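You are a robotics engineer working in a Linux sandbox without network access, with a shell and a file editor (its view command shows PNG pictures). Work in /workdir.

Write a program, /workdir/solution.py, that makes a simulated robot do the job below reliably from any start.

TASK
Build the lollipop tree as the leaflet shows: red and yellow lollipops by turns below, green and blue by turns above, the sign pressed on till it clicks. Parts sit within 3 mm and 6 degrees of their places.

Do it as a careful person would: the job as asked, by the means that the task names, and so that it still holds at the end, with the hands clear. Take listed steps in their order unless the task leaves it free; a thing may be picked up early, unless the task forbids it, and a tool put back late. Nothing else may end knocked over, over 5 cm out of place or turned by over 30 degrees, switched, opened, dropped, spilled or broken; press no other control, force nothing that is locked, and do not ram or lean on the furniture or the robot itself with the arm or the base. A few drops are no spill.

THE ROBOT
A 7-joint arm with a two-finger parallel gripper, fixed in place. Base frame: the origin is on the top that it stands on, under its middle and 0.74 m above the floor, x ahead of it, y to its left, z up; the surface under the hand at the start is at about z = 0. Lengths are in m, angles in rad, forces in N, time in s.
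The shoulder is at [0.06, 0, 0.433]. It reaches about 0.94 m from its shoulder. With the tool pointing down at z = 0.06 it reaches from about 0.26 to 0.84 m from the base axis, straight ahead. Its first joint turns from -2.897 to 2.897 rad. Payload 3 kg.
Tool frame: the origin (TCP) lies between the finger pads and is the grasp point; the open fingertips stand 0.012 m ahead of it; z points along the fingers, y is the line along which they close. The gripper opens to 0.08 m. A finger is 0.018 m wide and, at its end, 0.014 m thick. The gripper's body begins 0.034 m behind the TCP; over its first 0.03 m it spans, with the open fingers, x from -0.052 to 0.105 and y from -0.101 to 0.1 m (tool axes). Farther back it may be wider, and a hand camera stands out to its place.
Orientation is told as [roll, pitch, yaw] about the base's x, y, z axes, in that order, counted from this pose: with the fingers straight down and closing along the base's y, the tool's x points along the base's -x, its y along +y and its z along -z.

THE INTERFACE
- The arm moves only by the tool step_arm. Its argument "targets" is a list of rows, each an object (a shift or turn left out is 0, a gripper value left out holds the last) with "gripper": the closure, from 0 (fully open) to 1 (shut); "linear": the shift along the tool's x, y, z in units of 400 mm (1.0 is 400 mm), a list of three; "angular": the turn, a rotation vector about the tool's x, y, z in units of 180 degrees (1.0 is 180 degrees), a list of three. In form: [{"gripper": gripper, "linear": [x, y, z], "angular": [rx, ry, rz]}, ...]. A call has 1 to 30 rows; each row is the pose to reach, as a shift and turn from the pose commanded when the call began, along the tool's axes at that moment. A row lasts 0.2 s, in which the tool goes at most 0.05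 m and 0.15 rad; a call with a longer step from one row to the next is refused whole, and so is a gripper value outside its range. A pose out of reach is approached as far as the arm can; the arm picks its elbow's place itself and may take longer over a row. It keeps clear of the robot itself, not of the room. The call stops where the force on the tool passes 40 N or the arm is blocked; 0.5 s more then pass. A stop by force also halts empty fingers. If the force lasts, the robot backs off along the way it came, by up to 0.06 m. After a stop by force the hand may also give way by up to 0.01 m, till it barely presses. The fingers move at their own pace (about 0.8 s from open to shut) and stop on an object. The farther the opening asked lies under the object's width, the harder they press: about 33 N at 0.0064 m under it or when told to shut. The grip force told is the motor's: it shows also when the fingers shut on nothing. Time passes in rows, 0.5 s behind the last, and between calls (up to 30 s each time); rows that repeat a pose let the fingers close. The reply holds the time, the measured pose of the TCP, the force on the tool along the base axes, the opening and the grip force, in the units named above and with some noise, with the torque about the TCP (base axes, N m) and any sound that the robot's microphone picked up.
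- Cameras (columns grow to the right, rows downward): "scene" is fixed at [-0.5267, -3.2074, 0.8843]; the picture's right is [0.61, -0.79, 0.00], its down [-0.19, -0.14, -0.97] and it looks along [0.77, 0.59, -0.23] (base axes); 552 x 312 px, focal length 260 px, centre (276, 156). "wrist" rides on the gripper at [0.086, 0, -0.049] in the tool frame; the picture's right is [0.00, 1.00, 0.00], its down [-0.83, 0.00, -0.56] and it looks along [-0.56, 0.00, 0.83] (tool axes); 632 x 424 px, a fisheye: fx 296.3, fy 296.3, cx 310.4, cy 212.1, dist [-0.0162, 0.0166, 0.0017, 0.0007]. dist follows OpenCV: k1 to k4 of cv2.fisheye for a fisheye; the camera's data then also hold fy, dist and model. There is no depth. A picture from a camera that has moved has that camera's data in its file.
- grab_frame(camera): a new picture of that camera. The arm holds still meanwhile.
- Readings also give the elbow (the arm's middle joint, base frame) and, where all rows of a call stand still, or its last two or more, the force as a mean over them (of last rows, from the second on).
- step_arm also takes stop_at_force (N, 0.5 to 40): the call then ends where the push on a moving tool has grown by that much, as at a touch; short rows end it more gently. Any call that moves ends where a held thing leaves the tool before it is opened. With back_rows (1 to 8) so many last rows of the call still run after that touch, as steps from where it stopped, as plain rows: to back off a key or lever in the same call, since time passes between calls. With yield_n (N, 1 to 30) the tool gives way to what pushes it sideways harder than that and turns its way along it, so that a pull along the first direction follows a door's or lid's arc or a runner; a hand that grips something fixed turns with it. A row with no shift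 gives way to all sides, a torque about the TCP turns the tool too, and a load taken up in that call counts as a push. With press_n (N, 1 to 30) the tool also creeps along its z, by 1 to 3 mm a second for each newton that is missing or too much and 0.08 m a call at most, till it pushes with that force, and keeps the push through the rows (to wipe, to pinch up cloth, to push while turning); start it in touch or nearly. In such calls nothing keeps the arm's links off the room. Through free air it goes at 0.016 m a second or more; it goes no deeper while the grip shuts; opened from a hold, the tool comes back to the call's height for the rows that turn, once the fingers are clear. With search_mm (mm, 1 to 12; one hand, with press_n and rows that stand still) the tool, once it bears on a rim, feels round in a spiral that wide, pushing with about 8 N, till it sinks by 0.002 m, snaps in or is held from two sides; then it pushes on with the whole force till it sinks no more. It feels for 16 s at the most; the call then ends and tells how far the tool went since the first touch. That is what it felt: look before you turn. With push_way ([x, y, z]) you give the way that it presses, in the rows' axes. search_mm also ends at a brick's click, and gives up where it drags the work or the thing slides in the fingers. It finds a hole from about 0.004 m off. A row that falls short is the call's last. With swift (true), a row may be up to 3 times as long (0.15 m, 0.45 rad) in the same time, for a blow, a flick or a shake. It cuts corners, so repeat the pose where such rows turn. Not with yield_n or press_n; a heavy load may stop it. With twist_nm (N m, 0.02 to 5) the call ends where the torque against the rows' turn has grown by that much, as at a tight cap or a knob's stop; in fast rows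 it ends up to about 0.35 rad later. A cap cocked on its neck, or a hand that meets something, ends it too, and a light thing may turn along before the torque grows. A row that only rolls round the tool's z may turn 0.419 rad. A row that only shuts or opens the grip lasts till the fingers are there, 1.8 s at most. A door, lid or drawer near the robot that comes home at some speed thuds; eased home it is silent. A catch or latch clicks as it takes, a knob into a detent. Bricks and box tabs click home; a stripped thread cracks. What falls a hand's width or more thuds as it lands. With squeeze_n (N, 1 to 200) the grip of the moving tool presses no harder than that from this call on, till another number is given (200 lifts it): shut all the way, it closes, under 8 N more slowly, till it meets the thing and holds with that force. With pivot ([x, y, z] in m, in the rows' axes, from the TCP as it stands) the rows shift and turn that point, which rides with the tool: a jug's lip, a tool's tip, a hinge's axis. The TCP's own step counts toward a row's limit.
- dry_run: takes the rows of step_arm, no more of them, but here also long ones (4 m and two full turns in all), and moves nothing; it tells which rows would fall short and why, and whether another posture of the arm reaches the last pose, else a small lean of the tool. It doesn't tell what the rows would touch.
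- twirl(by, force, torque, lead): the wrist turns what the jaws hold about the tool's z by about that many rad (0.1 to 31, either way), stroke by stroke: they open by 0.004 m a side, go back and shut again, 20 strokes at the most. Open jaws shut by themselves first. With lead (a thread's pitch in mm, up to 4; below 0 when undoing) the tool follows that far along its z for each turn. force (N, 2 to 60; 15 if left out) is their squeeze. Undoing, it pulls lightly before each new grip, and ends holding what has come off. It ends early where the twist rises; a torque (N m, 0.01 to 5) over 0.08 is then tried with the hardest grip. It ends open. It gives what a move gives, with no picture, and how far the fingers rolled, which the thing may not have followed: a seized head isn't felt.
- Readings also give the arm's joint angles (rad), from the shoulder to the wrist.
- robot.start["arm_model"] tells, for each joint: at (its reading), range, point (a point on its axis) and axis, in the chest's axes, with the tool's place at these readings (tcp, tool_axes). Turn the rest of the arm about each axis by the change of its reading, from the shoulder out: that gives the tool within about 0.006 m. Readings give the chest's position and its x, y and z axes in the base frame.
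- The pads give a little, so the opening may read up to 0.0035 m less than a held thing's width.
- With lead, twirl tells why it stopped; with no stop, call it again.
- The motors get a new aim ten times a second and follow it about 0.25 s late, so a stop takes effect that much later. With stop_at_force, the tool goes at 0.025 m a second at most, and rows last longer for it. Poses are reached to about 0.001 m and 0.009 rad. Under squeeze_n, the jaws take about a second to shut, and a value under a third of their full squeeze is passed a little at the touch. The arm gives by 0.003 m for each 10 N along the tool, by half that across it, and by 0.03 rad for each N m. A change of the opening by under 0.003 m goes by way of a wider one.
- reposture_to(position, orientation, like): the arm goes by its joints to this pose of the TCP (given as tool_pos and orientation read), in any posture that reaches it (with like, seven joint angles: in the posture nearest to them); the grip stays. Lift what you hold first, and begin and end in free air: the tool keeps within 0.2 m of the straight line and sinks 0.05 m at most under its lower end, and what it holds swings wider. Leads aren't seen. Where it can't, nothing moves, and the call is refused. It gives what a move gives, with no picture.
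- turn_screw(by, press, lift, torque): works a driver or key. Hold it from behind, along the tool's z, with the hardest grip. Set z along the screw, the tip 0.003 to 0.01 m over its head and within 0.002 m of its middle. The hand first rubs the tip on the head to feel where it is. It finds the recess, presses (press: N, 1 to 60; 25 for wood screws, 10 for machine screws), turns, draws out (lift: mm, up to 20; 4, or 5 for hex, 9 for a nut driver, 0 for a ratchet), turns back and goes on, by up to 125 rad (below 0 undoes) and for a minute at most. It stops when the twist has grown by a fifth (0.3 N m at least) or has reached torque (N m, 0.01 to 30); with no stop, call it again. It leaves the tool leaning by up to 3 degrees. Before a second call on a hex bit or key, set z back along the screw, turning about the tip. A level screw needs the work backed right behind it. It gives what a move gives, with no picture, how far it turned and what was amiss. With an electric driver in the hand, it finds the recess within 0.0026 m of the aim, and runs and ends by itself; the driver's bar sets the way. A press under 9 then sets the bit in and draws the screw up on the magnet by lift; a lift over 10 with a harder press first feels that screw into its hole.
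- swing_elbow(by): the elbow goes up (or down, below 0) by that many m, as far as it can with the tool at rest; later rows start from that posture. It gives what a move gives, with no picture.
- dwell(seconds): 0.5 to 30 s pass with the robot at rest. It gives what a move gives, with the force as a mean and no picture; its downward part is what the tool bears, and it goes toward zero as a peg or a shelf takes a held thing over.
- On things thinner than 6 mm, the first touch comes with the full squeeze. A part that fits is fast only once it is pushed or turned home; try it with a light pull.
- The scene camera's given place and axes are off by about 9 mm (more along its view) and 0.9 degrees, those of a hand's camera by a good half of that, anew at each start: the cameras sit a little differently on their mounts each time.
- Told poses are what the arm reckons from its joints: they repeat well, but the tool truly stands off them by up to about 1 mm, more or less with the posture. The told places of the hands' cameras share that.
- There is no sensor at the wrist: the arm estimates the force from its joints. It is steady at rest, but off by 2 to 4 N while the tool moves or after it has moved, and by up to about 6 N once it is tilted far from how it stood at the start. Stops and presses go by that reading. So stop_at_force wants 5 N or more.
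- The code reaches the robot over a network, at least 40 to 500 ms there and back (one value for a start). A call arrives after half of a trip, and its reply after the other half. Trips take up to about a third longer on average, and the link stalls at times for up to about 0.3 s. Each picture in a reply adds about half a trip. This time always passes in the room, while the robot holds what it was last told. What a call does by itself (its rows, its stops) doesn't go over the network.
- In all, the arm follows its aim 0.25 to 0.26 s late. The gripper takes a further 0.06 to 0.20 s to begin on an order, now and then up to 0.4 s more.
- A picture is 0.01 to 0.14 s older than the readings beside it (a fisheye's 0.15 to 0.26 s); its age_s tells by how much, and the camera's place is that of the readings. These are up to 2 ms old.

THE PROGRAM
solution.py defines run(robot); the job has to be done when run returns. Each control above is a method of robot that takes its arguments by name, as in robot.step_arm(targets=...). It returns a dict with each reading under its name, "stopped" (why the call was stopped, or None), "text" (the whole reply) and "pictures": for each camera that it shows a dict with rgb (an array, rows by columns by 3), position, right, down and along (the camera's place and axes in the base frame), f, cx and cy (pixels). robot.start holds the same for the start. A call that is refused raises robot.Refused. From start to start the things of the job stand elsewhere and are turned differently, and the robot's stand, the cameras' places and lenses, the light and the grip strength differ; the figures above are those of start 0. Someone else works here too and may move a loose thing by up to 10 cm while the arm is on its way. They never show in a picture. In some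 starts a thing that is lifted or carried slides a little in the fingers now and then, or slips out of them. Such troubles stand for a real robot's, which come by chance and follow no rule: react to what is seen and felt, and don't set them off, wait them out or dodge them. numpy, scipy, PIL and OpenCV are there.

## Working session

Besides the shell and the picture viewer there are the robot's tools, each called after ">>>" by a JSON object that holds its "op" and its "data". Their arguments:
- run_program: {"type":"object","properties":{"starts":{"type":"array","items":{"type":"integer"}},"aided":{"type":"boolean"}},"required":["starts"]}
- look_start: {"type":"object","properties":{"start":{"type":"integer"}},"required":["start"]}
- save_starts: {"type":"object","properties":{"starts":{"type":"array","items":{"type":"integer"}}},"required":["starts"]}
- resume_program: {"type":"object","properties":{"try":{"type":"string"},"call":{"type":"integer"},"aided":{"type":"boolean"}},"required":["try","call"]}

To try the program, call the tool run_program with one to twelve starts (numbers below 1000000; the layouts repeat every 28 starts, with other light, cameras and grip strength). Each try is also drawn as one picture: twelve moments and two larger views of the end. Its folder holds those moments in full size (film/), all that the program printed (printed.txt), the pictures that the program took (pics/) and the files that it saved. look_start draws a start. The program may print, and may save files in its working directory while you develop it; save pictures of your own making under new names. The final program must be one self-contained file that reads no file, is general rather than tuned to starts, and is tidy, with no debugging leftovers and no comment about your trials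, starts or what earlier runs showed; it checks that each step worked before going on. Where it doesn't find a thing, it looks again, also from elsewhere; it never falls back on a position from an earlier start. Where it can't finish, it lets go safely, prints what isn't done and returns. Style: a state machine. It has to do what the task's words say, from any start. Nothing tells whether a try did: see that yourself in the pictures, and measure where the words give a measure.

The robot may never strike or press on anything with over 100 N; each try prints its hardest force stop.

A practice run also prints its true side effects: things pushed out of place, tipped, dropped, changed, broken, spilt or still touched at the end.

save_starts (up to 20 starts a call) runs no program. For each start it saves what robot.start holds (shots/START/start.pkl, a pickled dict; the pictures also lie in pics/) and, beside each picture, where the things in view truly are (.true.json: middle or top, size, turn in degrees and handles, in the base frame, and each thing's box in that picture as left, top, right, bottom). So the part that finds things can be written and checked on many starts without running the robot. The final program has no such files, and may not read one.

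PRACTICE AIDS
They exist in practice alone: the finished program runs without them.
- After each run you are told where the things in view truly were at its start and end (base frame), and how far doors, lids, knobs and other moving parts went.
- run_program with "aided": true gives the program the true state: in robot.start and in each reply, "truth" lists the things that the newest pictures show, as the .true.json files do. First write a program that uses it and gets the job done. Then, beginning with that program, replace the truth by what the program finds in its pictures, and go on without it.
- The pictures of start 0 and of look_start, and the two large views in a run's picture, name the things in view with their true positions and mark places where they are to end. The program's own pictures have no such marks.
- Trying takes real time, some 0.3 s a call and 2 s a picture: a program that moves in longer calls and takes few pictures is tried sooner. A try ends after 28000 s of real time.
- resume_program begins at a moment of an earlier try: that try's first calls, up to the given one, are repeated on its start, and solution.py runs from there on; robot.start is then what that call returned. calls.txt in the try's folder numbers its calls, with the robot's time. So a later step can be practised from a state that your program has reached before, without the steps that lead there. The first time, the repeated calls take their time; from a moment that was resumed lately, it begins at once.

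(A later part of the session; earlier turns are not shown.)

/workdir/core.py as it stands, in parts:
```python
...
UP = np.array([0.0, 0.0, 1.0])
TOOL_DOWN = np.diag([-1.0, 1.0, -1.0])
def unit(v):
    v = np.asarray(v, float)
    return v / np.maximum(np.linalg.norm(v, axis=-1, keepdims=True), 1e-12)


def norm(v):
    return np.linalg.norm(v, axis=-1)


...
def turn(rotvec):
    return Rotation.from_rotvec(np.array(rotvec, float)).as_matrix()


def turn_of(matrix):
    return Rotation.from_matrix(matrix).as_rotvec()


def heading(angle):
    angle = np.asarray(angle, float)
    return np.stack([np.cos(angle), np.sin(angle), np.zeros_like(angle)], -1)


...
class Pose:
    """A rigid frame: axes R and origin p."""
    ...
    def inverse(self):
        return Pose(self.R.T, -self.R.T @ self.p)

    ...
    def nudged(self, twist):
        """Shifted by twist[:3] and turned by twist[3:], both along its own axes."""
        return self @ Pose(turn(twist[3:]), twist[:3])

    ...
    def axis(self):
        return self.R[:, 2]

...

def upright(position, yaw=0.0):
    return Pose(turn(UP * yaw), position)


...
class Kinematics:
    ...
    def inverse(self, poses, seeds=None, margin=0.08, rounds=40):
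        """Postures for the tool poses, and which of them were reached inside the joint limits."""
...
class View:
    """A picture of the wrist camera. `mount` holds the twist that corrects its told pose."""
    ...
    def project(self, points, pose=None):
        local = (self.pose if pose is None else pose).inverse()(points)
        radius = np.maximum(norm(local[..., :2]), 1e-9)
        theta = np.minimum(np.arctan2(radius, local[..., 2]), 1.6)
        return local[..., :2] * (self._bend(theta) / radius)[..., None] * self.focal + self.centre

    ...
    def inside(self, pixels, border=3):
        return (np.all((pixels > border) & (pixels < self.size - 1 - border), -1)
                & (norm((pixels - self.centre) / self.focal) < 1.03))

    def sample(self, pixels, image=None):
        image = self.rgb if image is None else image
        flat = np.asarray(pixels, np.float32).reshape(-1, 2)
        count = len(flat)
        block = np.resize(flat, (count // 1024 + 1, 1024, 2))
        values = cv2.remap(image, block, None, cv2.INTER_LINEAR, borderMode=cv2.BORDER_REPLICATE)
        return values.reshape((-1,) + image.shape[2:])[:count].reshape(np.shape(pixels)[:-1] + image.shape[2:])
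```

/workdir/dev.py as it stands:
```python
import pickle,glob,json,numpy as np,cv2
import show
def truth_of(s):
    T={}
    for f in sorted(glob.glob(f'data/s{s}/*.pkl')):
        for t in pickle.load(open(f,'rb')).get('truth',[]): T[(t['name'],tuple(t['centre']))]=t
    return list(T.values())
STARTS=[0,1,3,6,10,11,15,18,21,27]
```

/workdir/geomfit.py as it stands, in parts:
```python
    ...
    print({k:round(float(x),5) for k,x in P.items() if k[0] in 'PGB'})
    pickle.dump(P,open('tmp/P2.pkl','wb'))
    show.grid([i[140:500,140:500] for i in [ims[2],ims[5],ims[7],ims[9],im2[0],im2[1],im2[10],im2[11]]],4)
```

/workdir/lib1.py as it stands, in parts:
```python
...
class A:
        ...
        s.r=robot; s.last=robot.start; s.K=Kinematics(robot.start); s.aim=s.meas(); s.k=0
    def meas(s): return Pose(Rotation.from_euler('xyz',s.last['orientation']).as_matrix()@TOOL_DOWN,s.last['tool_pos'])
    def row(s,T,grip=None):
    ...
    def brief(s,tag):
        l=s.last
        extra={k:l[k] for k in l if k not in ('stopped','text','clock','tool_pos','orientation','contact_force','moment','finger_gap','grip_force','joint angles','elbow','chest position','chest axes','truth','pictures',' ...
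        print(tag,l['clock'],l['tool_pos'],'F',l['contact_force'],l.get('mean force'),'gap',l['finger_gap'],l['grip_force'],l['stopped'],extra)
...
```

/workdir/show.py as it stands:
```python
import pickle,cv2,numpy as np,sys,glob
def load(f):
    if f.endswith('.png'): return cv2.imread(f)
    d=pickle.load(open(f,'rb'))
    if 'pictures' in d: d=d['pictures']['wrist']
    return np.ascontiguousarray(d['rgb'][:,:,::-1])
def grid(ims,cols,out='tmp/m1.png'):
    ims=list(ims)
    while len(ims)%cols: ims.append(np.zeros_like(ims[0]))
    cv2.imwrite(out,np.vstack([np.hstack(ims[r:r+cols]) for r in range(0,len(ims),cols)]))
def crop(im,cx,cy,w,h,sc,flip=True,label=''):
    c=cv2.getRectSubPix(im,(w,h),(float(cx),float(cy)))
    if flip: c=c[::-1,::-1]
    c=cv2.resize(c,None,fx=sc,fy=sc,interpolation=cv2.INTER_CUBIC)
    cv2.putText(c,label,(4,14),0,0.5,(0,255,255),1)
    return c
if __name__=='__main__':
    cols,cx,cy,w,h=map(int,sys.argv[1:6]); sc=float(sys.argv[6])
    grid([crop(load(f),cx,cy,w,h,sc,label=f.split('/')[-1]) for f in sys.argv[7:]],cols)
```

View /workdir/tmp/m1.png

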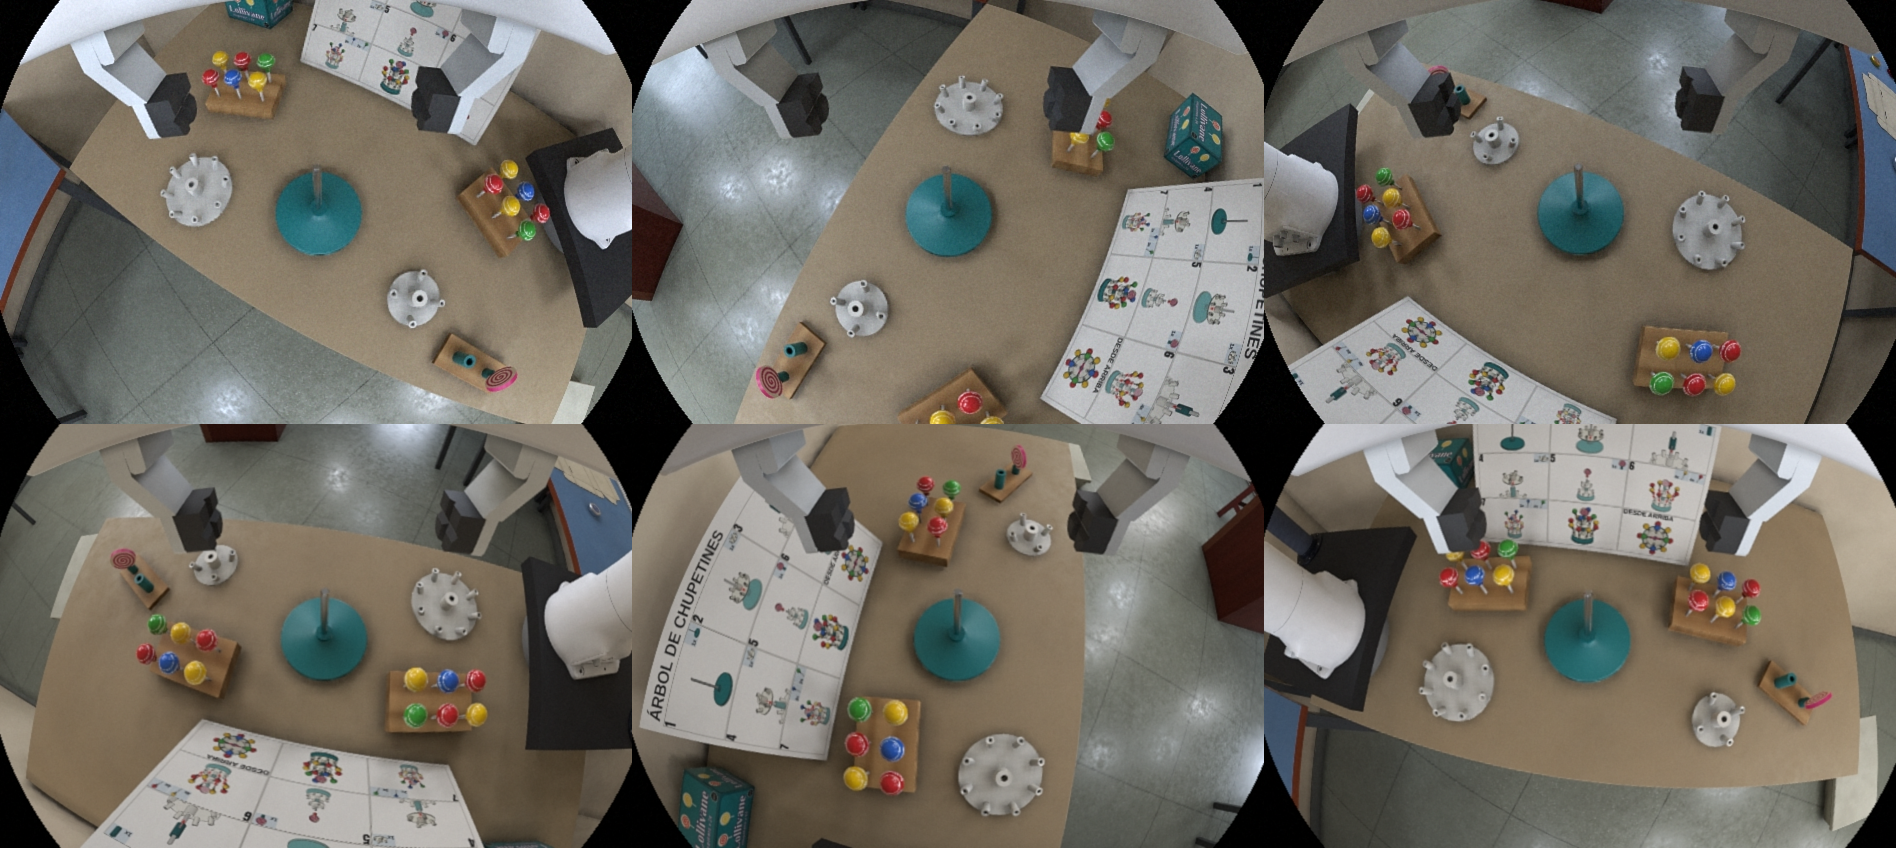

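```bash
cd /workdir; python3 - <<'EOF'
from core import *
from dev import *
P=pickle.load(open('tmp/P2.pkl','rb')); m=np.array([P[f'm{i}'] for i in range(6)])
def V(f):
    d=pickle.load(open(f,'rb')); v=View(d['pictures']['wrist'],m); v.d=d; return v
def tool(d): return Pose(Rotation.from_euler('xyz',d['orientation']).as_matrix()@TOOL_DOWN,d['tool_pos'])
def rect(v,T,us,ws,tick):
    U,W=np.meshgrid(us,ws); pts=T(np.stack([U,W,0*U],-1)); im=v.sample(v.project(pts))[:,:,::-1].astype(np.uint8).copy()
    for u in np.arange(np.ceil(us.min()/tick),us.max()/tick)*tick:
        i=int(abs(us-u).argmin()); im[::3,i]=(0,255,255); cv2.putText(im,f'{u*1000:.0f}',(i,12),0,0.35,(0,0,255))
    for w in np.arange(np.ceil(ws.min()/tick),ws.max()/tick)*tick:
        i=int(abs(ws-w).argmin()); im[i,::3]=(0,255,255); cv2.putText(im,f'{w*1000:.0f}',(0,i),0,0.35,(0,0,255))
    return im
ims=[]
for f in ['runs/007_start2/v06_P_held.pkl','runs/006_start2/v09_large.pkl']:
    v=V(f); T=tool(v.d)@Pose(np.array([[0,0,1],[1,0,0],[0,1,0]]),[0.009,0,0])
    ims.append(rect(v,T,np.linspace(-0.09,0.09,720),np.linspace(-0.05,0.03,320),0.01))
v=V('runs/007_start2/v16_G_held.pkl')
a=rect(v,Pose(None,[0,0,0.1]),np.linspace(-0.3,0.3,480),np.linspace(0.3,-0.3,480),0.05)
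v=V('runs/007_start2/v06_P_held.pkl')
b=rect(v,Pose(None,[0,0,0.1]),np.linspace(-0.3,0.3,480),np.linspace(0.3,-0.3,480),0.05)
m=np.zeros(6); v=V('runs/004_start0/a0.pkl')
c=rect(v,upright([0.64,0.347,0],np.radians(4)),np.linspace(-0.3,0.3,480),np.linspace(0.3,-0.3,480),0.05)
cv2.imwrite('tmp/m1.png',np.vstack([np.hstack(ims),np.hstack([a,b,c])]))
EOF
```

```text
(no output)
```

View /workdir/tmp/m1.png

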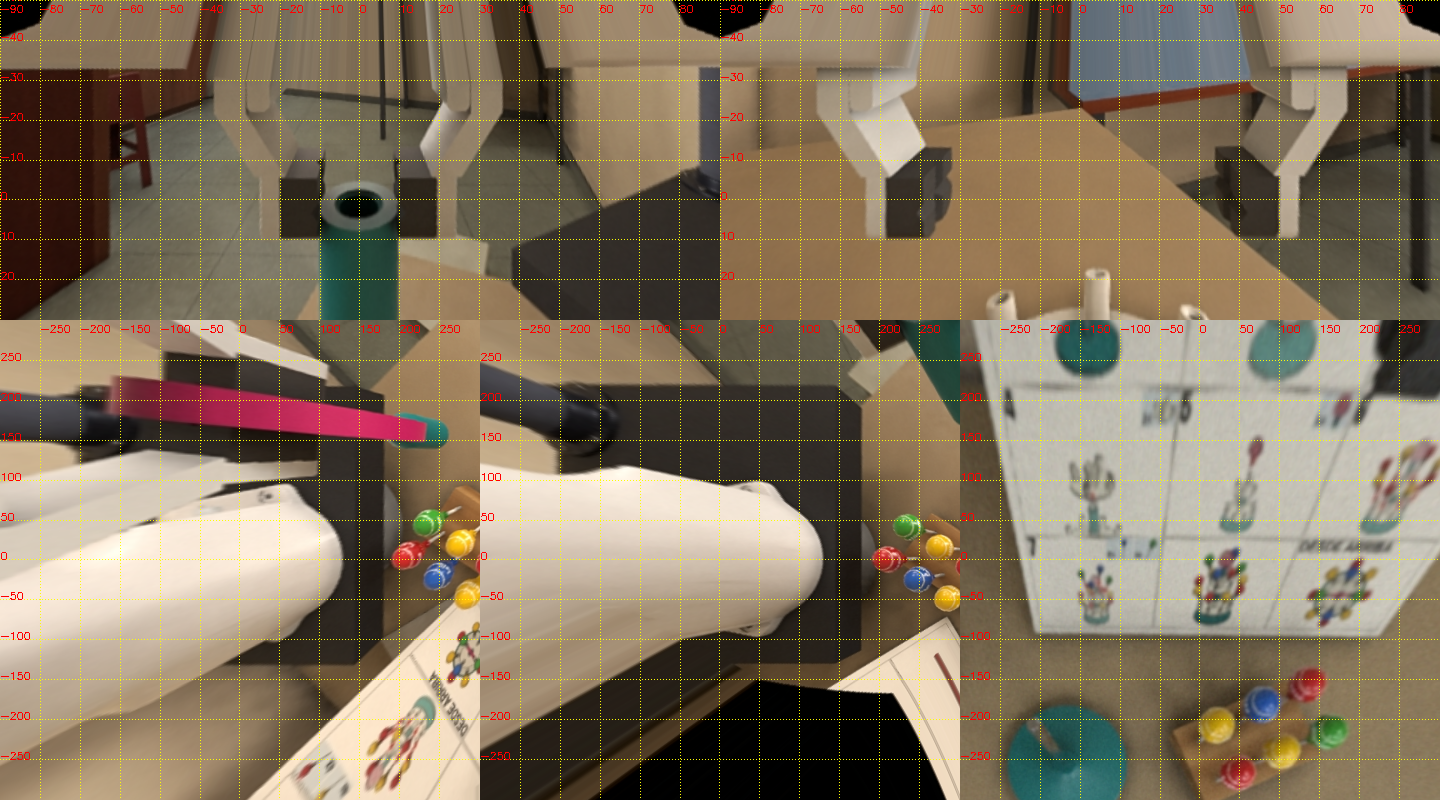

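```bash
cd /workdir
python3 - <<'EOF'
from core import *
from dev import *
np.set_printoptions(precision=2,suppress=True,linewidth=200)
for s in STARTS:
    T=truth_of(s); F=np.array([t for t in T if t['name']=='tree foot'][0]['centre'])*[1,1,0]
    out=[]
    for f in sorted(glob.glob(f'data/s{s}/v*hi.pkl'))[:3:2]:
        d=pickle.load(open(f,'rb')); v=View(d['pictures']['wrist'],np.zeros(6))
        ring=F+heading(np.arange(40)*0.157)*0.105
        tab=np.median(v.sample(v.project(ring)),0)
        def hsv(p,r):
            px=v.project(np.array(p)); 
            if not v.inside(px,15) or px[1]>290: return None
            g=px+np.stack(np.meshgrid(np.linspace(-r,r,7),np.linspace(-r,r,7)),-1).reshape(-1,2)
            c=np.median(v.sample(g),0)/tab*[150,125,95]
            h=cv2.cvtColor(c.astype(np.float32)[None,None],cv2.COLOR_RGB2HSV)[0,0]
            return f'{h[0]:.0f}/{h[1]:.2f}/{h[2]:.0f}'
        g=lambda n:[t['centre'] for t in T if t['name']==n]
        L=sorted([x for x in (hsv([c[0],c[1],0.089],4) for c in g('large lollipop')) if x],key=lambda x:float(x.split('/')[0]))
        print(s,tab.round(),'foot',hsv(F+[0.04,0,0.02],4),'tier',[hsv(np.array(c)+[0.03,0,-0.012],2) for c in g('large tier')],'sp',[hsv(c,2) for c in g('spacer tube')],'sign',[hsv(np.array(c)+[0,0,0.038],1) for c in g('swirl sign')],'blk',[hsv(np.array(c)+[0,0,.015],8) for c in g('lollipop block')],' '.join(L[::2]))
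EOF
```

```text
0 [138. 122.  95.] foot 173/0.35/138 tier ['33/0.16/184'] sp [None] sign [None] blk ['26/0.34/114'] 1/0.62/185 6/0.65/151 38/0.71/147 42/0.69/216 88/0.55/97 222/0.48/159
0 [127. 110.  83.] foot 181/0.60/122 tier ['32/0.11/192'] sp ['160/0.46/68'] sign ['6/0.44/156'] blk ['26/0.56/153'] 2/0.64/178 40/0.72/190 95/0.42/127
1 [117.  93.  65.] foot 180/0.63/118 tier ['31/0.10/203'] sp ['169/0.54/81'] sign ['356/0.42/197'] blk [] 44/0.82/225 103/0.58/148 359/0.69/187
1 [125. 100.  72.] foot 178/0.40/145 tier ['32/0.11/241'] sp [None] sign [None] blk [] 1/0.68/204 1/0.77/183 43/0.87/221 44/0.78/257 105/0.60/137 221/0.56/194
3 [132. 119. 100.] foot 178/0.65/107 tier ['33/0.13/195'] sp ['157/0.27/81'] sign ['343/0.68/198'] blk ['38/0.67/157', None] 44/0.86/214 110/0.64/134 359/0.77/187
3 [120. 110.  94.] foot 176/0.41/121 tier ['33/0.17/181'] sp [None] sign [None] blk ['13/0.64/153', '30/0.54/134'] 2/0.60/185 37/0.67/202 43/0.86/225 98/0.53/135 220/0.67/163 360/0.77/188
6 [144. 124.  99.] foot 175/0.38/138 tier ['35/0.15/186'] sp [None] sign [None] blk ['39/0.67/182', '38/0.71/156'] 0/0.65/174 2/0.59/159 41/0.73/196 43/0.79/201 98/0.47/127 219/0.53/137
6 [135. 116.  91.] foot 179/0.54/130 tier ['32/0.13/194'] sp ['128/0.26/67'] sign ['11/0.43/166'] blk ['18/0.61/159', None] 1/0.63/156 40/0.78/180 96/0.47/119
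10 [124. 104.  75.] foot 175/0.60/98 tier ['33/0.13/212'] sp ['178/0.63/82'] sign ['342/0.73/180'] blk ['25/0.65/167', None] 0/0.75/179 44/0.87/222 112/0.60/140
10 [151. 128.  93.] foot 176/0.55/102 tier ['32/0.15/178'] sp [None] sign [None] blk ['25/0.59/131', '31/0.48/135'] 0/0.76/195 1/0.64/194 43/0.74/226 103/0.46/144 220/0.53/162
11 [132. 114.  82.] foot 176/0.39/123 tier ['33/0.16/183'] sp [None] sign [None] blk ['23/0.56/142', '30/0.57/139'] 1/0.71/192 7/0.56/137 37/0.62/158 42/0.76/224 83/0.42/114 221/0.59/158
11 [125. 107.  75.] foot 179/0.61/112 tier ['30/0.13/192'] sp ['165/0.41/86'] sign ['350/0.58/183'] blk ['29/0.62/153', '43/0.72/210'] 1/0.73/211 12/0.55/151 43/0.82/238 109/0.61/141 242/0.23/134
15 [145. 116.  82.] foot 177/0.61/94 tier ['31/0.12/188'] sp ['174/0.52/83'] sign ['344/0.63/193'] blk ['22/0.61/148', None] 1/0.66/185 41/0.70/224 108/0.52/145
15 [154. 124.  90.] foot 174/0.58/91 tier ['35/0.16/174'] sp [None] sign [None] blk ['35/0.58/144', '30/0.55/139'] 1/0.74/171 3/0.68/155 41/0.81/179 44/0.88/212 109/0.63/137 222/0.55/126
18 [133. 101.  70.] foot 181/0.63/115 tier ['30/0.12/196'] sp ['176/0.55/70'] sign ['32/0.33/173'] blk ['44/0.75/238', None] 5/0.53/175 42/0.73/219 98/0.40/142
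18 [156. 121.  87.] foot 177/0.44/116 tier ['32/0.16/178'] sp [None] sign [None] blk ['27/0.57/138', '29/0.57/144'] 2/0.78/154 17/0.52/146 43/0.89/180 90/0.60/102 220/0.39/109
21 [117.  96.  70.] foot 180/0.66/107 tier ['33/0.14/189'] sp ['178/0.51/107'] sign ['32/0.37/121'] blk ['22/0.67/163', None] 3/0.70/198 42/0.77/230 107/0.51/153
21 [118.  97.  73.] foot 174/0.44/114 tier ['40/0.17/185'] sp ['147/0.42/59'] sign ['7/0.42/161'] blk ['30/0.57/125', '31/0.53/124'] 2/0.74/134 41/0.88/164 42/0.91/170 104/0.65/108 216/0.60/107
27 [125. 110.  89.] foot 175/0.34/135 tier ['33/0.16/188'] sp ['162/0.28/82'] sign [None] blk ['27/0.56/133'] 0/0.63/181 1/0.60/209 42/0.74/221 42/0.68/240 105/0.47/166 221/0.54/159
27 [125. 109.  86.] foot 178/0.60/113 tier ['34/0.13/187'] sp ['70/0.24/77'] sign ['15/0.47/173'] blk ['21/0.60/159'] 0/0.77/177 2/0.66/158 40/0.72/187 92/0.51/118 220/0.71/160
```

```bash
cd /workdir; cat > src/25_shapes.py <<'EOF'
# ---------------------------------------------------------------- shapes

TABLE_RGB = np.array([150.0, 125.0, 95.0])


class Paint:
    """A colour as it looks once the table has been balanced to TABLE_RGB."""

    def __init__(self, rgb, hue, saturation, least_value):
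        self.contrast = unit(np.array(rgb) - TABLE_RGB)
        self.hue, self.saturation, self.least_value = hue, saturation, least_value

    def covers(self, hsv):
        low, high = self.hue
        return (((hsv[..., 0] - low) % 360 <= high - low) & (hsv[..., 2] >= self.least_value)
                & (hsv[..., 1] >= self.saturation[0]) & (hsv[..., 1] <= self.saturation[1]))


PAINTS = {
    'white': Paint((190, 178, 165), (0, 360), (0.0, 0.25), 120),
    'teal': Paint((45, 115, 112), (145, 200), (0.2, 1.0), 30),
    'pink': Paint((190, 50, 95), (320, 368), (0.25, 1.0), 70),
    'red': Paint((185, 45, 45), (348, 373), (0.5, 1.0), 60),
    'yellow': Paint((220, 170, 45), (36, 56), (0.6, 1.0), 100),
    'green': Paint((70, 135, 55), (80, 135), (0.35, 1.0), 45),
    'blue': Paint((60, 95, 160), (205, 240), (0.35, 1.0), 50),
}
DARKER = -unit([1.0, 1.0, 1.0])
ANY_CONTRAST = np.zeros(3)


def spokes(axis, count):
    """Evenly spread unit vectors at right angles to the axis."""
    first = unit(np.cross(axis, np.eye(3)[np.argmin(np.abs(axis))]))
    angles = np.arange(count)[:, None] * 2 * np.pi / count
    return np.cos(angles) * first + np.sin(angles) * np.cross(axis, first)


def count_round(radius, spacing):
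    return int(np.clip(2 * np.pi * radius / spacing, 8, 160))


class Drum:
    """A solid cylinder. Its outline is sought by `contrast`; with None it only hides things."""

    def __init__(self, start, end, radius, contrast):
        self.start, self.radius, self.contrast = np.array(start, float), radius, contrast
        self.axis, self.length = unit(end - self.start), norm(end - self.start)

    def outline(self, eye, spacing):
        """Points of the silhouette, with their tangents and outward directions."""
        out = spokes(self.axis, count_round(self.radius, spacing))
        pieces = []
        for height, side in ((0.0, -1), (self.length, 1)):
            rim = self.start + height * self.axis + self.radius * out
            edge = ((eye - rim) @ self.axis * side > 0) != (np.sum((eye - rim) * out, 1) > 0)
            pieces.append((rim[edge], np.cross(self.axis, out[edge]), out[edge] + side * self.axis))
        across = eye - self.start - self.axis * ((eye - self.start) @ self.axis)
        share = self.radius / max(norm(across), 1e-9)
        heights = np.arange(spacing / 2, self.length, spacing)[:, None]
        for side in (-1, 1) if share < 1 else ():
            out = unit(across) * share + side * np.cross(self.axis, unit(across)) * np.sqrt(1 - share ** 2)
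            same = np.ones_like(heights)
            pieces.append((self.start + self.radius * out + heights * self.axis, same * self.axis, same * out))
        return [np.concatenate(column) for column in zip(*pieces)]

    def crossed(self, points, ways, pad):
        """Which rays from the points meet the drum, grown by pad."""
        height, rise = (points - self.start) @ self.axis, ways @ self.axis + 1e-12
        off, drift = points - self.start - height[:, None] * self.axis, ways - rise[:, None] * self.axis
        a, b = np.sum(drift * drift, 1) + 1e-12, np.sum(off * drift, 1)
        square = b * b - a * (np.sum(off * off, 1) - (self.radius + pad) ** 2)
        root = np.sqrt(np.maximum(square, 0))
        ends = np.sort([(-pad - height) / rise, (self.length + pad - height) / rise], 0)
        enter, leave = np.maximum((-b - root) / a, ends[0]), np.minimum((root - b) / a, ends[1])
        return (square > 0) & (leave > np.maximum(enter, 0))

    def beads(self):
        """Spheres (x, y, z, radius) that stand for the drum in clearance checks."""
        if self.length > 1.5 * self.radius:
            size = min(self.radius, self.length / 2)
            heights = np.linspace(size / 2, self.length - size / 2, int(self.length / size / 1.2) + 1)
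            centres, size = self.start + heights[:, None] * self.axis, self.radius
        else:
            size = max(self.length / 2, 0.003)
            radii = np.arange(self.radius - size, 0, -0.016)
            centres = np.vstack([r * spokes(self.axis, count_round(r, 0.008 if r == radii[0] else 0.016))
                                 for r in radii]) + self.start + self.axis * self.length / 2
        return np.column_stack([centres, np.full(len(centres), size)])


class Ball:
    def __init__(self, centre, radius, contrast):
        self.centre, self.radius, self.contrast = np.array(centre, float), radius, contrast

    def outline(self, eye, spacing):
        way, share = unit(eye - self.centre), min(self.radius / norm(eye - self.centre), 1)
        out = spokes(way, count_round(self.radius, spacing))
        return self.centre + self.radius * (share * way + np.sqrt(1 - share ** 2) * out), np.cross(way, out), out

    def crossed(self, points, ways, pad):
        ahead = np.maximum(np.sum((self.centre - points) * ways, 1), 0)
        return norm(points + ahead[:, None] * ways - self.centre) < self.radius + pad

    def beads(self):
        return np.array([[*self.centre, self.radius]])


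class Hole:
    """The dark mouth of a bore, seen only from near its axis."""

    contrast = DARKER

    def __init__(self, centre, axis, radius):
        self.centre, self.axis, self.radius = np.array(centre, float), axis, radius

    def outline(self, eye, spacing):
        facing = unit(eye - self.centre) @ self.axis > 0.7
        out = spokes(self.axis, count_round(self.radius, spacing / 2))[:None if facing else 0]
        return self.centre + self.radius * out, np.cross(self.axis, out), out


class Shape:
    """A part's solids and holes in its own frame, whose z runs up along the part."""

    def __init__(self, name, paint, solids, holes=(), core=()):
        self.name, self.paint, self.solids, self.holes = name, paint, solids, list(holes)
        self.core = np.array(core, float)
        self.beads = np.vstack([solid.beads() for solid in solids])

    def crossed(self, points, ways, pad, but=None):
        met = np.zeros(len(points), bool)
        for solid in self.solids:
            if solid is not but:
                met |= solid.crossed(points, ways, pad)
        return met

    def outline(self, eye, spacing):
        """The visible edges from this eye: points, tangents, outward directions, contrasts."""
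        drawn = [item for item in self.solids + self.holes if item.contrast is not None]
        pieces = [item.outline(eye, spacing) for item in drawn]
        points, tangents, outward = (np.concatenate(column) for column in zip(*pieces))
        owner = np.repeat(np.arange(len(drawn)), [len(piece[0]) for piece in pieces])
        contrast = np.array([item.contrast for item in drawn])[owner]
        hole = np.array([isinstance(item, Hole) for item in drawn])[owner]
        ways = unit(eye - points)
        seen = ~self.crossed(points + 0.004 * hole[:, None] * ways, ways, -0.0002)
        for solid in self.solids:
            if solid.contrast is not None:
                alike = (contrast == solid.contrast).all(1) & (owner != drawn.index(solid)) & ~hole
                seen &= ~(alike & solid.crossed(points, -ways, 0.0007))
        return points[seen], tangents[seen], outward[seen], contrast[seen]
EOF
cat > src/26_kit.py <<'EOF'
# ---------------------------------------------------------------- the kit

POLE_TOP = 0.185
SOCKET_LEAN = np.radians(20)
SOCKET_DEPTH = 0.022
HEAD_RADIUS = 0.016
STICK_REACH = 0.084
SIGN_MIDDLE = 0.050
WHITE, TEAL = PAINTS['white'].contrast, PAINTS['teal'].contrast


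def ring(radius, z, count=12):
    return radius * spokes(UP, count) + z * UP


def tier_shape(name, radius, socket_radius, count):
    solids = [Drum(0.0012 * UP, 0.005 * UP, radius, WHITE), Drum(0.004 * UP, 0.034 * UP, 0.013, WHITE)]
    holes, mouths = [Hole(0.034 * UP, UP, 0.0054)], []
    for k in range(count):
        spoke = upright((0, 0, 0), 2 * np.pi * k / count)
        mouth = spoke @ Pose(turn([0, SOCKET_LEAN, 0]), (socket_radius, 0, 0.027))
        solids.append(Drum(mouth([0, 0, -0.023]), mouth.p, 0.006, WHITE))
        holes.append(Hole(mouth([0, 0, -0.0018]), mouth.axis, 0.0025))
        mouths.append(mouth)
    shape = Shape(name, 'white', solids, holes, ring(0.62 * radius, 0.005))
    shape.mouths = mouths
    return shape


def lollipop_shape(paint):
    return Shape(paint + ' lollipop', paint,
                 [Ball((0, 0, 0), HEAD_RADIUS, PAINTS[paint].contrast), Drum(-0.019 * UP, -0.009 * UP, 0.0115, None),
                  Drum(-0.031 * UP, -0.019 * UP, 0.006, None), Drum(-STICK_REACH * UP, -0.03 * UP, 0.002, WHITE)],
                 core=np.vstack([ring(0.008, 0.004), ring(0.004, -0.006, 4)]))


FOOT = Shape('foot', 'teal', [Drum(0 * UP, 0.015 * UP, 0.0715, TEAL), Drum(0.015 * UP, 0.04 * UP, 0.013, None),
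                              Drum(0.04 * UP, POLE_TOP * UP, 0.005, None)], core=ring(0.055, 0.017))
LARGE_TIER = tier_shape('large tier', 0.068, 0.0631, 8)
SMALL_TIER = tier_shape('small tier', 0.046, 0.0422, 4)
SPACER = Shape('spacer', 'teal', [Drum(0 * UP, 0.044 * UP, 0.0108, TEAL)], [Hole(0.044 * UP, UP, 0.0058)],
               np.linspace(0.006, 0.038, 8)[:, None] * UP)
SIGN = Shape('sign', 'pink', [Drum(0 * UP, 0.021 * UP, 0.0093, TEAL),
                              Drum([0, -0.004, SIGN_MIDDLE], np.array([0, 0.004, SIGN_MIDDLE]), 0.028, ANY_CONTRAST)],
             core=SIGN_MIDDLE * UP + 0.02 * spokes(np.array([0.0, 1.0, 0.0]), 12))
LOLLIPOPS = {paint: lollipop_shape(paint) for paint in ('red', 'yellow', 'green', 'blue')}


class Part:
    def __init__(self, shape, pose):
        self.shape, self.pose = shape, pose

    def beads(self, pose=None):
        pose = self.pose if pose is None else pose
        return np.column_stack([pose(self.shape.beads[:, :3]), self.shape.beads[:, 3]])

    def hides(self, points, eye):
        back = self.pose.inverse()
        return self.shape.crossed(back(points), unit(back(eye) - back(points)), 0.0015)
EOF
cat > src/27_hand.py <<'EOF'
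# ---------------------------------------------------------------- the hand

PALM = 0.034
FULL_GAP = 0.08
BODY_BOXES = np.array([[[-0.052, -0.101, -0.064], [0.105, 0.101, -PALM]],
                       [[-0.055, -0.103, -0.11], [0.115, 0.103, -0.064]]])
PALM_BOX = np.array([[[-0.03, -0.101, -0.1], [0.023, 0.101, -PALM]]])


def finger_boxes(gap):
    """Boxes (low corner, high corner) round the two fingers, in the tool frame."""
    one = np.array([[[-0.009, 0.0, -0.008], [0.009, 0.0145, 0.012]],
                    [[-0.010, 0.003, -0.016], [0.010, 0.021, -0.008]],
                    [[-0.011, 0.006, -PALM], [0.011, 0.0265, -0.016]]]) + [0, gap / 2, 0]
    return np.concatenate([one, np.sort(one * [1, -1, 1], 1)])


def box_gaps(boxes, points):
    """Distances of points (... x 3) from each box; below zero inside."""
    over = np.maximum(boxes[:, 0] - points[..., None, :], points[..., None, :] - boxes[:, 1])
    return norm(np.maximum(over, 0)) + np.minimum(over.max(-1), 0)


def boxes_between(boxes, eye, points, pad):
    """Which points are hidden from the eye by one of the boxes."""
    way = (points - eye)[..., None, :] + 1e-12
    ends = (boxes[:, 0] - pad - eye) / way, (boxes[:, 1] + pad - eye) / way
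    enter, leave = np.minimum(*ends).max(-1), np.maximum(*ends).min(-1)
    return ((enter < leave) & (enter < 1) & (leave > 0)).any(-1)
EOF
cat > src/30_camera.py <<'EOF'
# ---------------------------------------------------------------- camera

def told_pose(picture):
    u, _, vt = np.linalg.svd(np.array([picture['right'], picture['down'], picture['along']]).T)
    return Pose(u @ vt, picture['position'])


class Rig:
    """What is known about the wrist camera: its told seat on the tool, how far it truly sits
    off that (a twist), and the gains that balance the table to TABLE_RGB."""

    def __init__(self, seat):
        self.seat, self.error, self.gains = seat, np.zeros(6), None


class View:
    """A picture of the wrist camera, taken with the fingers `gap` apart."""

    def __init__(self, picture, rig, gap):
        self.rgb = np.asarray(picture['rgb'], np.float32)
        self.light = (self.rgb / 255) ** 2.2
        self.told, self.rig = told_pose(picture), rig
        self.focal = np.array([picture['f'], picture.get('fy', picture['f'])])
        self.centre = np.array([picture['cx'], picture['cy']])
        self.dist = np.append(np.array(picture.get('dist', np.zeros(4)))[::-1], 1)
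        self.size = np.array(self.rgb.shape[1::-1])
        self.hand = np.concatenate([finger_boxes(gap), PALM_BOX])
        self.masks = {}

    @property
    def pose(self):
        return self.told.nudged(self.rig.error)

    @property
    def tool(self):
        return self.told @ self.rig.seat.inverse()

    def project(self, points):
        local = self.pose.inverse()(points)
        radius = np.maximum(norm(local[..., :2]), 1e-9)
        theta = np.minimum(np.arctan2(radius, local[..., 2]), 1.6)
        bent = theta * np.polyval(self.dist, theta * theta)
        return local[..., :2] * (bent / radius)[..., None] * self.focal + self.centre

    def shows(self, points, pixels=None, pad=0.001):
        """Which points lie within the picture and are not hidden by the hand."""
        pixels = self.project(points) if pixels is None else pixels
        shown = (np.all((pixels > 3) & (pixels < self.size - 4), -1)
                 & (norm((pixels - self.centre) / self.focal) < 1.03))
        doubtful = shown & (pixels[..., 1] > self.centre[1])
        into_tool = self.tool.inverse()
        shown[doubtful] = ~boxes_between(self.hand, into_tool(self.pose.p), into_tool(points[doubtful]), pad)
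        return shown

    def sample(self, image, pixels):
        flat = np.asarray(pixels, np.float32).reshape(-1, 2)
        block = np.resize(flat, (len(flat) // 1024 + 1, 1024, 2))
        values = cv2.remap(image, block, None, cv2.INTER_LINEAR, borderMode=cv2.BORDER_REPLICATE)
        return values.reshape((-1,) + image.shape[2:])[:len(flat)].reshape(pixels.shape[:-1] + image.shape[2:])

    def mask(self, paint):
        """1 where the picture has this paint, else 0."""
        if self.rig.gains is None:
            return PAINTS[paint].covers(cv2.cvtColor(self.rgb, cv2.COLOR_RGB2HSV)).astype(np.float32)
        if paint not in self.masks:
            balanced = cv2.GaussianBlur(self.rgb, (0, 0), 0.8) * self.rig.gains.astype(np.float32)
            self.masks[paint] = PAINTS[paint].covers(cv2.cvtColor(balanced, cv2.COLOR_RGB2HSV)).astype(np.float32)
        return self.masks[paint]

    def edges(self, pixels, normals, contrast, reach):
        """Offsets along the normals to the nearest fitting edges, and how strong these are."""
        steps = np.arange(-reach - 2, reach + 2.01, 0.5)
        line = pixels[:, None] + steps[:, None] * normals[:, None]
        beside = (normals[:, ::-1] * [1, -1])[:, None]
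        profile = sum(self.sample(self.light, line + k * beside) for k in (-1, 0, 1)) / 3
        level = ndimage.uniform_filter1d(profile.mean(2), 17, axis=1, mode='nearest') + 0.004
        drop = -2 * ndimage.gaussian_filter1d(profile, 1.4, axis=1, order=1, mode='nearest')
        slope = np.where(contrast.any(1)[:, None], np.maximum(np.sum(drop * contrast[:, None], 2), 0), norm(drop))
        strength = slope * 116 / level ** 0.55
        peak = (slope[:, 1:-1] >= slope[:, :-2]) & (slope[:, 1:-1] >= slope[:, 2:])
        merit = peak * (np.minimum(strength, 40) * np.exp(-0.5 * (steps / reach) ** 2))[:, 1:-1]
        row, best = np.arange(len(pixels)), merit.argmax(1) + 1
        before, at, after = (slope[row, best + k] for k in (-1, 0, 1))
        shift = np.clip(0.25 * (before - after) / np.minimum(before - 2 * at + after, -1e-9), -0.5, 0.5)
        return steps[best] + shift, strength[row, best] * (merit.max(1) > 0)
EOF
cat > src/35_fit.py <<'EOF'
# ---------------------------------------------------------------- fitting outlines

LEVEL = np.array([0.02, 0.02, 2e-5, 2e-4, 2e-4, 0.3])
MOUNT_SPREAD = np.array([0.006] * 3 + [0.012] * 3)
LEAST_EDGE = 5.0


def match(view, part, reach, others=()):
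    """Outline points of the part, their normals in the picture, and the edges found near them."""
    eye = view.pose.p
    spacing = 2.5 * norm(eye - part.pose(part.shape.core.mean(0))) / view.focal[0]
    points, tangents, outward, contrast = part.shape.outline(part.pose.inverse()(eye), spacing)
    points = part.pose(points)
    seen = view.shows(points)
    for other in others:
        if other is not part and seen.any():
            seen &= ~other.hides(points, eye)
    points, tangents, outward = points[seen], tangents[seen] @ part.pose.R.T, outward[seen] @ part.pose.R.T
    if not len(points):
        return points, np.zeros((0, 2)), np.zeros(0), np.zeros(0)
    pixels = view.project(points)
    normals = unit(view.project(points + 1e-4 * tangents) - pixels)[:, ::-1] * [1, -1]
    normals *= np.sign(np.sum((view.project(points + 1e-4 * outward) - pixels) * normals, 1))[:, None]
    return (points, normals) + view.edges(pixels, normals, contrast[seen], reach)


def support(part, views, others=(), within=1.2):
    """The share of the part's visible outline that lies on edges, and the number of points tried."""
    found = [match(view, part, 1.5 * within, others)[2:] for view in views]
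    offsets, strengths = (np.concatenate(column) for column in zip(*found))
    merit = (np.abs(offsets) < within) * np.clip(strengths / LEAST_EDGE - 0.5, 0, 1)
    return merit.sum() / max(len(merit), 1), len(merit)


def fit(parts, views, spread=LEVEL, reaches=(6, 4, 2, 2), others=(), calibrate=False):
    """Moves the parts until their outlines lie on the edges in the views. `spread` tells how far
    each may shift and turn along its own axes. With calibrate, the camera's seat is solved too."""
    rig, count = views[0].rig, len(parts)
    priors = [part.pose for part in parts]
    firmness = np.concatenate([np.tile(spread, count), MOUNT_SPREAD if calibrate else np.full(6, 1e-9)]) ** -2.0
    for reach in reaches:
        rows, offsets, weights = [], [], []
        for k, part in enumerate(parts):
            for view in views:
                points, normals, offset, strength = match(view, part, reach, others)
                pixels, eye = view.project(points), view.pose
                slope = np.stack([np.sum((view.project(points + 1e-5 * way) - pixels) * normals, 1) / 1e-5
                                  for way in np.eye(3)], 1)
                row = np.zeros((len(points), 6 * count + 6))
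                for column, frame, sign in ((6 * k, part.pose, 1), (6 * count, eye, -1)):
                    row[:, column:column + 3] = sign * slope @ frame.R
                    row[:, column + 3:column + 6] = sign * np.cross(points - frame.p, slope) @ frame.R
                rows.append(row)
                offsets.append(offset)
                weights.append(np.clip(strength / LEAST_EDGE - 0.7, 0, 2) / 2)
        rows, offsets, weights = np.vstack(rows), np.concatenate(offsets), np.concatenate(weights)
        moves = [prior.inverse() @ part.pose for prior, part in zip(priors, parts)]
        strayed = np.concatenate([np.append(move.p, turn_of(move.R)) for move in moves] + [rig.error * calibrate])
        step = np.zeros(len(firmness))
        for scale in np.geomspace(reach, max(reach / 5, 0.4), 6):
            weighted = rows.T * (weights / (1 + ((offsets - rows @ step) / scale) ** 2) ** 1.5)
            step = np.linalg.solve(weighted @ rows + np.diag(firmness), weighted @ offsets - firmness * strayed)
        for k, part in enumerate(parts):
            part.pose = part.pose.nudged(step[6 * k:6 * k + 6])
        if calibrate:
            rig.error = rig.error + step[-6:]
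EOF
cat > build.sh <<'EOF'
#!/bin/bash
cd /workdir
python3 - <<'PY'
import glob
open('core.py','w').write('\n\n'.join(open(f).read() for f in sorted(glob.glob('src/*.py'))))
PY
EOF
chmod +x build.sh; ./build.sh
cat >> dev.py <<'EOF'
from core import *
def tool_of(d): return Pose(Rotation.from_euler('xyz',d['orientation']).as_matrix()@TOOL_DOWN,d['tool_pos'])
def load_views(pattern,rig=None):
    ds=[pickle.load(open(f,'rb')) for f in sorted(glob.glob(pattern))]
    if rig is None:
        seats=[tool_of(d).inverse()@told_pose(d['pictures']['wrist']) for d in ds]
        rig=Rig(Pose(Rotation.from_matrix([s.R for s in seats]).mean().as_matrix(),np.mean([s.p for s in seats],0)))
    vs=[View(d['pictures']['wrist'],rig,d['finger_gap']) for d in ds]
    for v,d in zip(vs,ds): v.d=d
    return vs
def draw(v,parts,others=(),sc=2,size=None):
    im=cv2.resize(v.rgb[:,:,::-1].astype(np.uint8),None,fx=sc,fy=sc,interpolation=cv2.INTER_CUBIC); allp=[]
    for p in parts:
        pts,n,off,s=match(v,p,2,others)
        for q,x,st in zip(v.project(pts),off,s):
            cv2.circle(im,tuple(np.round(q*sc+(sc-1)/2).astype(int)),1 if sc>2 else 0,(0,255,0) if abs(x)<1 and st>5 else (0,0,255) if st>5 else (255,0,255),-1); allp.append(q)
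    if size:
        c=(np.max(allp,0)+np.min(allp,0))/2*sc if allp else v.centre*sc
        return show.crop(im,c[0],c[1],size,size,1)
    return np.ascontiguousarray(im[::-1,::-1])
EOF
cat > t_cal.py <<'EOF'
from dev import *
import time
np.set_printoptions(precision=2,suppress=True,linewidth=200)
for s in STARTS:
    vs=load_views(f'data/s{s}/v*.pkl'); T=truth_of(s); rig=vs[0].rig
    g=lambda n:[upright(np.array(t['centre'])*[1,1,0],np.radians(t['yaw'])) for t in T if t['name']==n][0]
    parts=[Part(FOOT,g('tree foot')),Part(LARGE_TIER,g('large tier')),Part(SMALL_TIER,g('small tier'))]
    tr=[p.pose for p in parts]; t=time.time()
    fit(parts[:1],vs,reaches=(12,8,5),calibrate=True)
    e0=rig.error.copy()
    fit(parts,vs,reaches=(5,3,2,2),calibrate=True)
    bias=[np.median(np.concatenate([match(v,p,2)[2] for v in vs])) for p in parts]
    print(s,'seat',rig.seat.p*1000,'foot only',e0*1000,'err',rig.error*1000,'pos',np.array([(p.pose.p-q.p)[:2]*1000 for p,q in zip(parts,tr)]).ravel(),'sup',np.array([support(p,vs)[0] for p in parts]),'bias',np.array(bias),round(time.time()-t,1))
    pickle.dump((rig,[p.pose for p in parts]),open(f'data/s{s}/cal.pk','wb'))
EOF
python3 t_cal.py
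```

```text
0 seat [ 85.91  -0.04 -48.71] foot only [ 0.12  0.3   6.63  5.85  8.94 -8.96] err [  1.93   1.59   3.9    9.35   5.37 -14.43] pos [ 0.72 -0.6   0.56 -0.81  1.35 -1.12] sup [0.82 0.93 0.9 ] bias [ 0.41 -0.17 -0.11] 0.5
1 seat [ 85.89   0.09 -48.7 ] foot only [ 2.62  3.35  2.61 -1.75  4.72  8.92] err [ 4.86  3.53  0.07 -0.52  0.75  2.65] pos [ 0.24  0.06  0.97  1.06 -0.73  2.04] sup [0.74 0.94 0.92] bias [ 0.02 -0.01 -0.06] 0.5
3 seat [ 85.97   0.01 -48.76] foot only [-4.79  4.37  2.66 -0.79 -2.28 -0.75] err [-6.03  5.54  0.97  2.15  0.33  4.68] pos [-0.65  1.48 -1.1   1.54 -0.6   2.02] sup [0.9  0.95 0.92] bias [ 0.35 -0.24 -0.11] 0.5
6 seat [ 85.89  -0.03 -48.77] foot only [ 3.14  4.41 11.33 -4.43 -4.16 -1.46] err [ 3.79  5.43  8.83 -1.63 -5.41 -2.14] pos [-1.31  0.3   0.41 -0.88  0.46 -0.22] sup [0.82 0.93 0.93] bias [ 0.23 -0.11 -0.08] 0.5
10 seat [ 85.94  -0.07 -48.78] foot only [ 0.19  1.75 -3.13 -5.8  -8.33 -2.31] err [ 0.83  2.45 -5.18 -3.9  -9.5  -4.11] pos [ 0.33 -0.98  0.62  0.29 -0.51 -1.28] sup [0.83 0.95 0.95] bias [ 0.2  -0.1  -0.07] 0.5
11 seat [ 85.88  -0.06 -48.8 ] foot only [-6.95 -1.72 10.29 -7.57 -3.74 -1.23] err [-7.13 -0.79  7.18 -4.75 -3.36 -1.14] pos [ 0.36  0.14 -0.34 -0.    0.38 -0.76] sup [0.75 0.91 0.92] bias [ 0.37 -0.12 -0.15] 0.5
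15 seat [ 85.96  -0.01 -48.7 ] foot only [ 3.72  0.74  1.66 -0.36 -2.69  1.59] err [ 4.1   1.8  -0.66  2.47 -3.24  0.96] pos [-0.4   0.92 -0.29  2.29 -1.17  0.54] sup [0.86 0.95 0.92] bias [ 0.35 -0.12 -0.14] 0.5
18 seat [ 84.81   0.01 -47.01] foot only [ -3.67   0.82 -12.61   1.46  -3.24   1.56] err [ -2.75   2.05 -14.78   4.63  -4.8   -1.03] pos [ 1.05 -1.37  0.89 -1.19  1.13 -0.03] sup [0.88 0.96 0.93] bias [ 0.29 -0.07 -0.12] 0.5
21 seat [ 85.97   0.03 -48.48] foot only [-0.61 -2.9  -9.9  -1.9  -0.45  2.28] err [  1.28  -1.31 -12.98   2.08  -3.96  -3.87] pos [ 0.55  1.18  1.25  0.94 -0.86  0.8 ] sup [0.81 0.95 0.91] bias [ 0.45 -0.12 -0.17] 0.5
27 seat [ 86.04  -0.05 -48.68] foot only [  2.32   0.63   3.01 -16.14   2.79   1.95] err [  3.59   1.51   0.47 -13.52   0.72  -2.42] pos [ 0.53 -0.07 -0.26 -0.71  1.41 -0.64] sup [0.81 0.95 0.91] bias [ 0.25 -0.09 -0.13] 0.5
```

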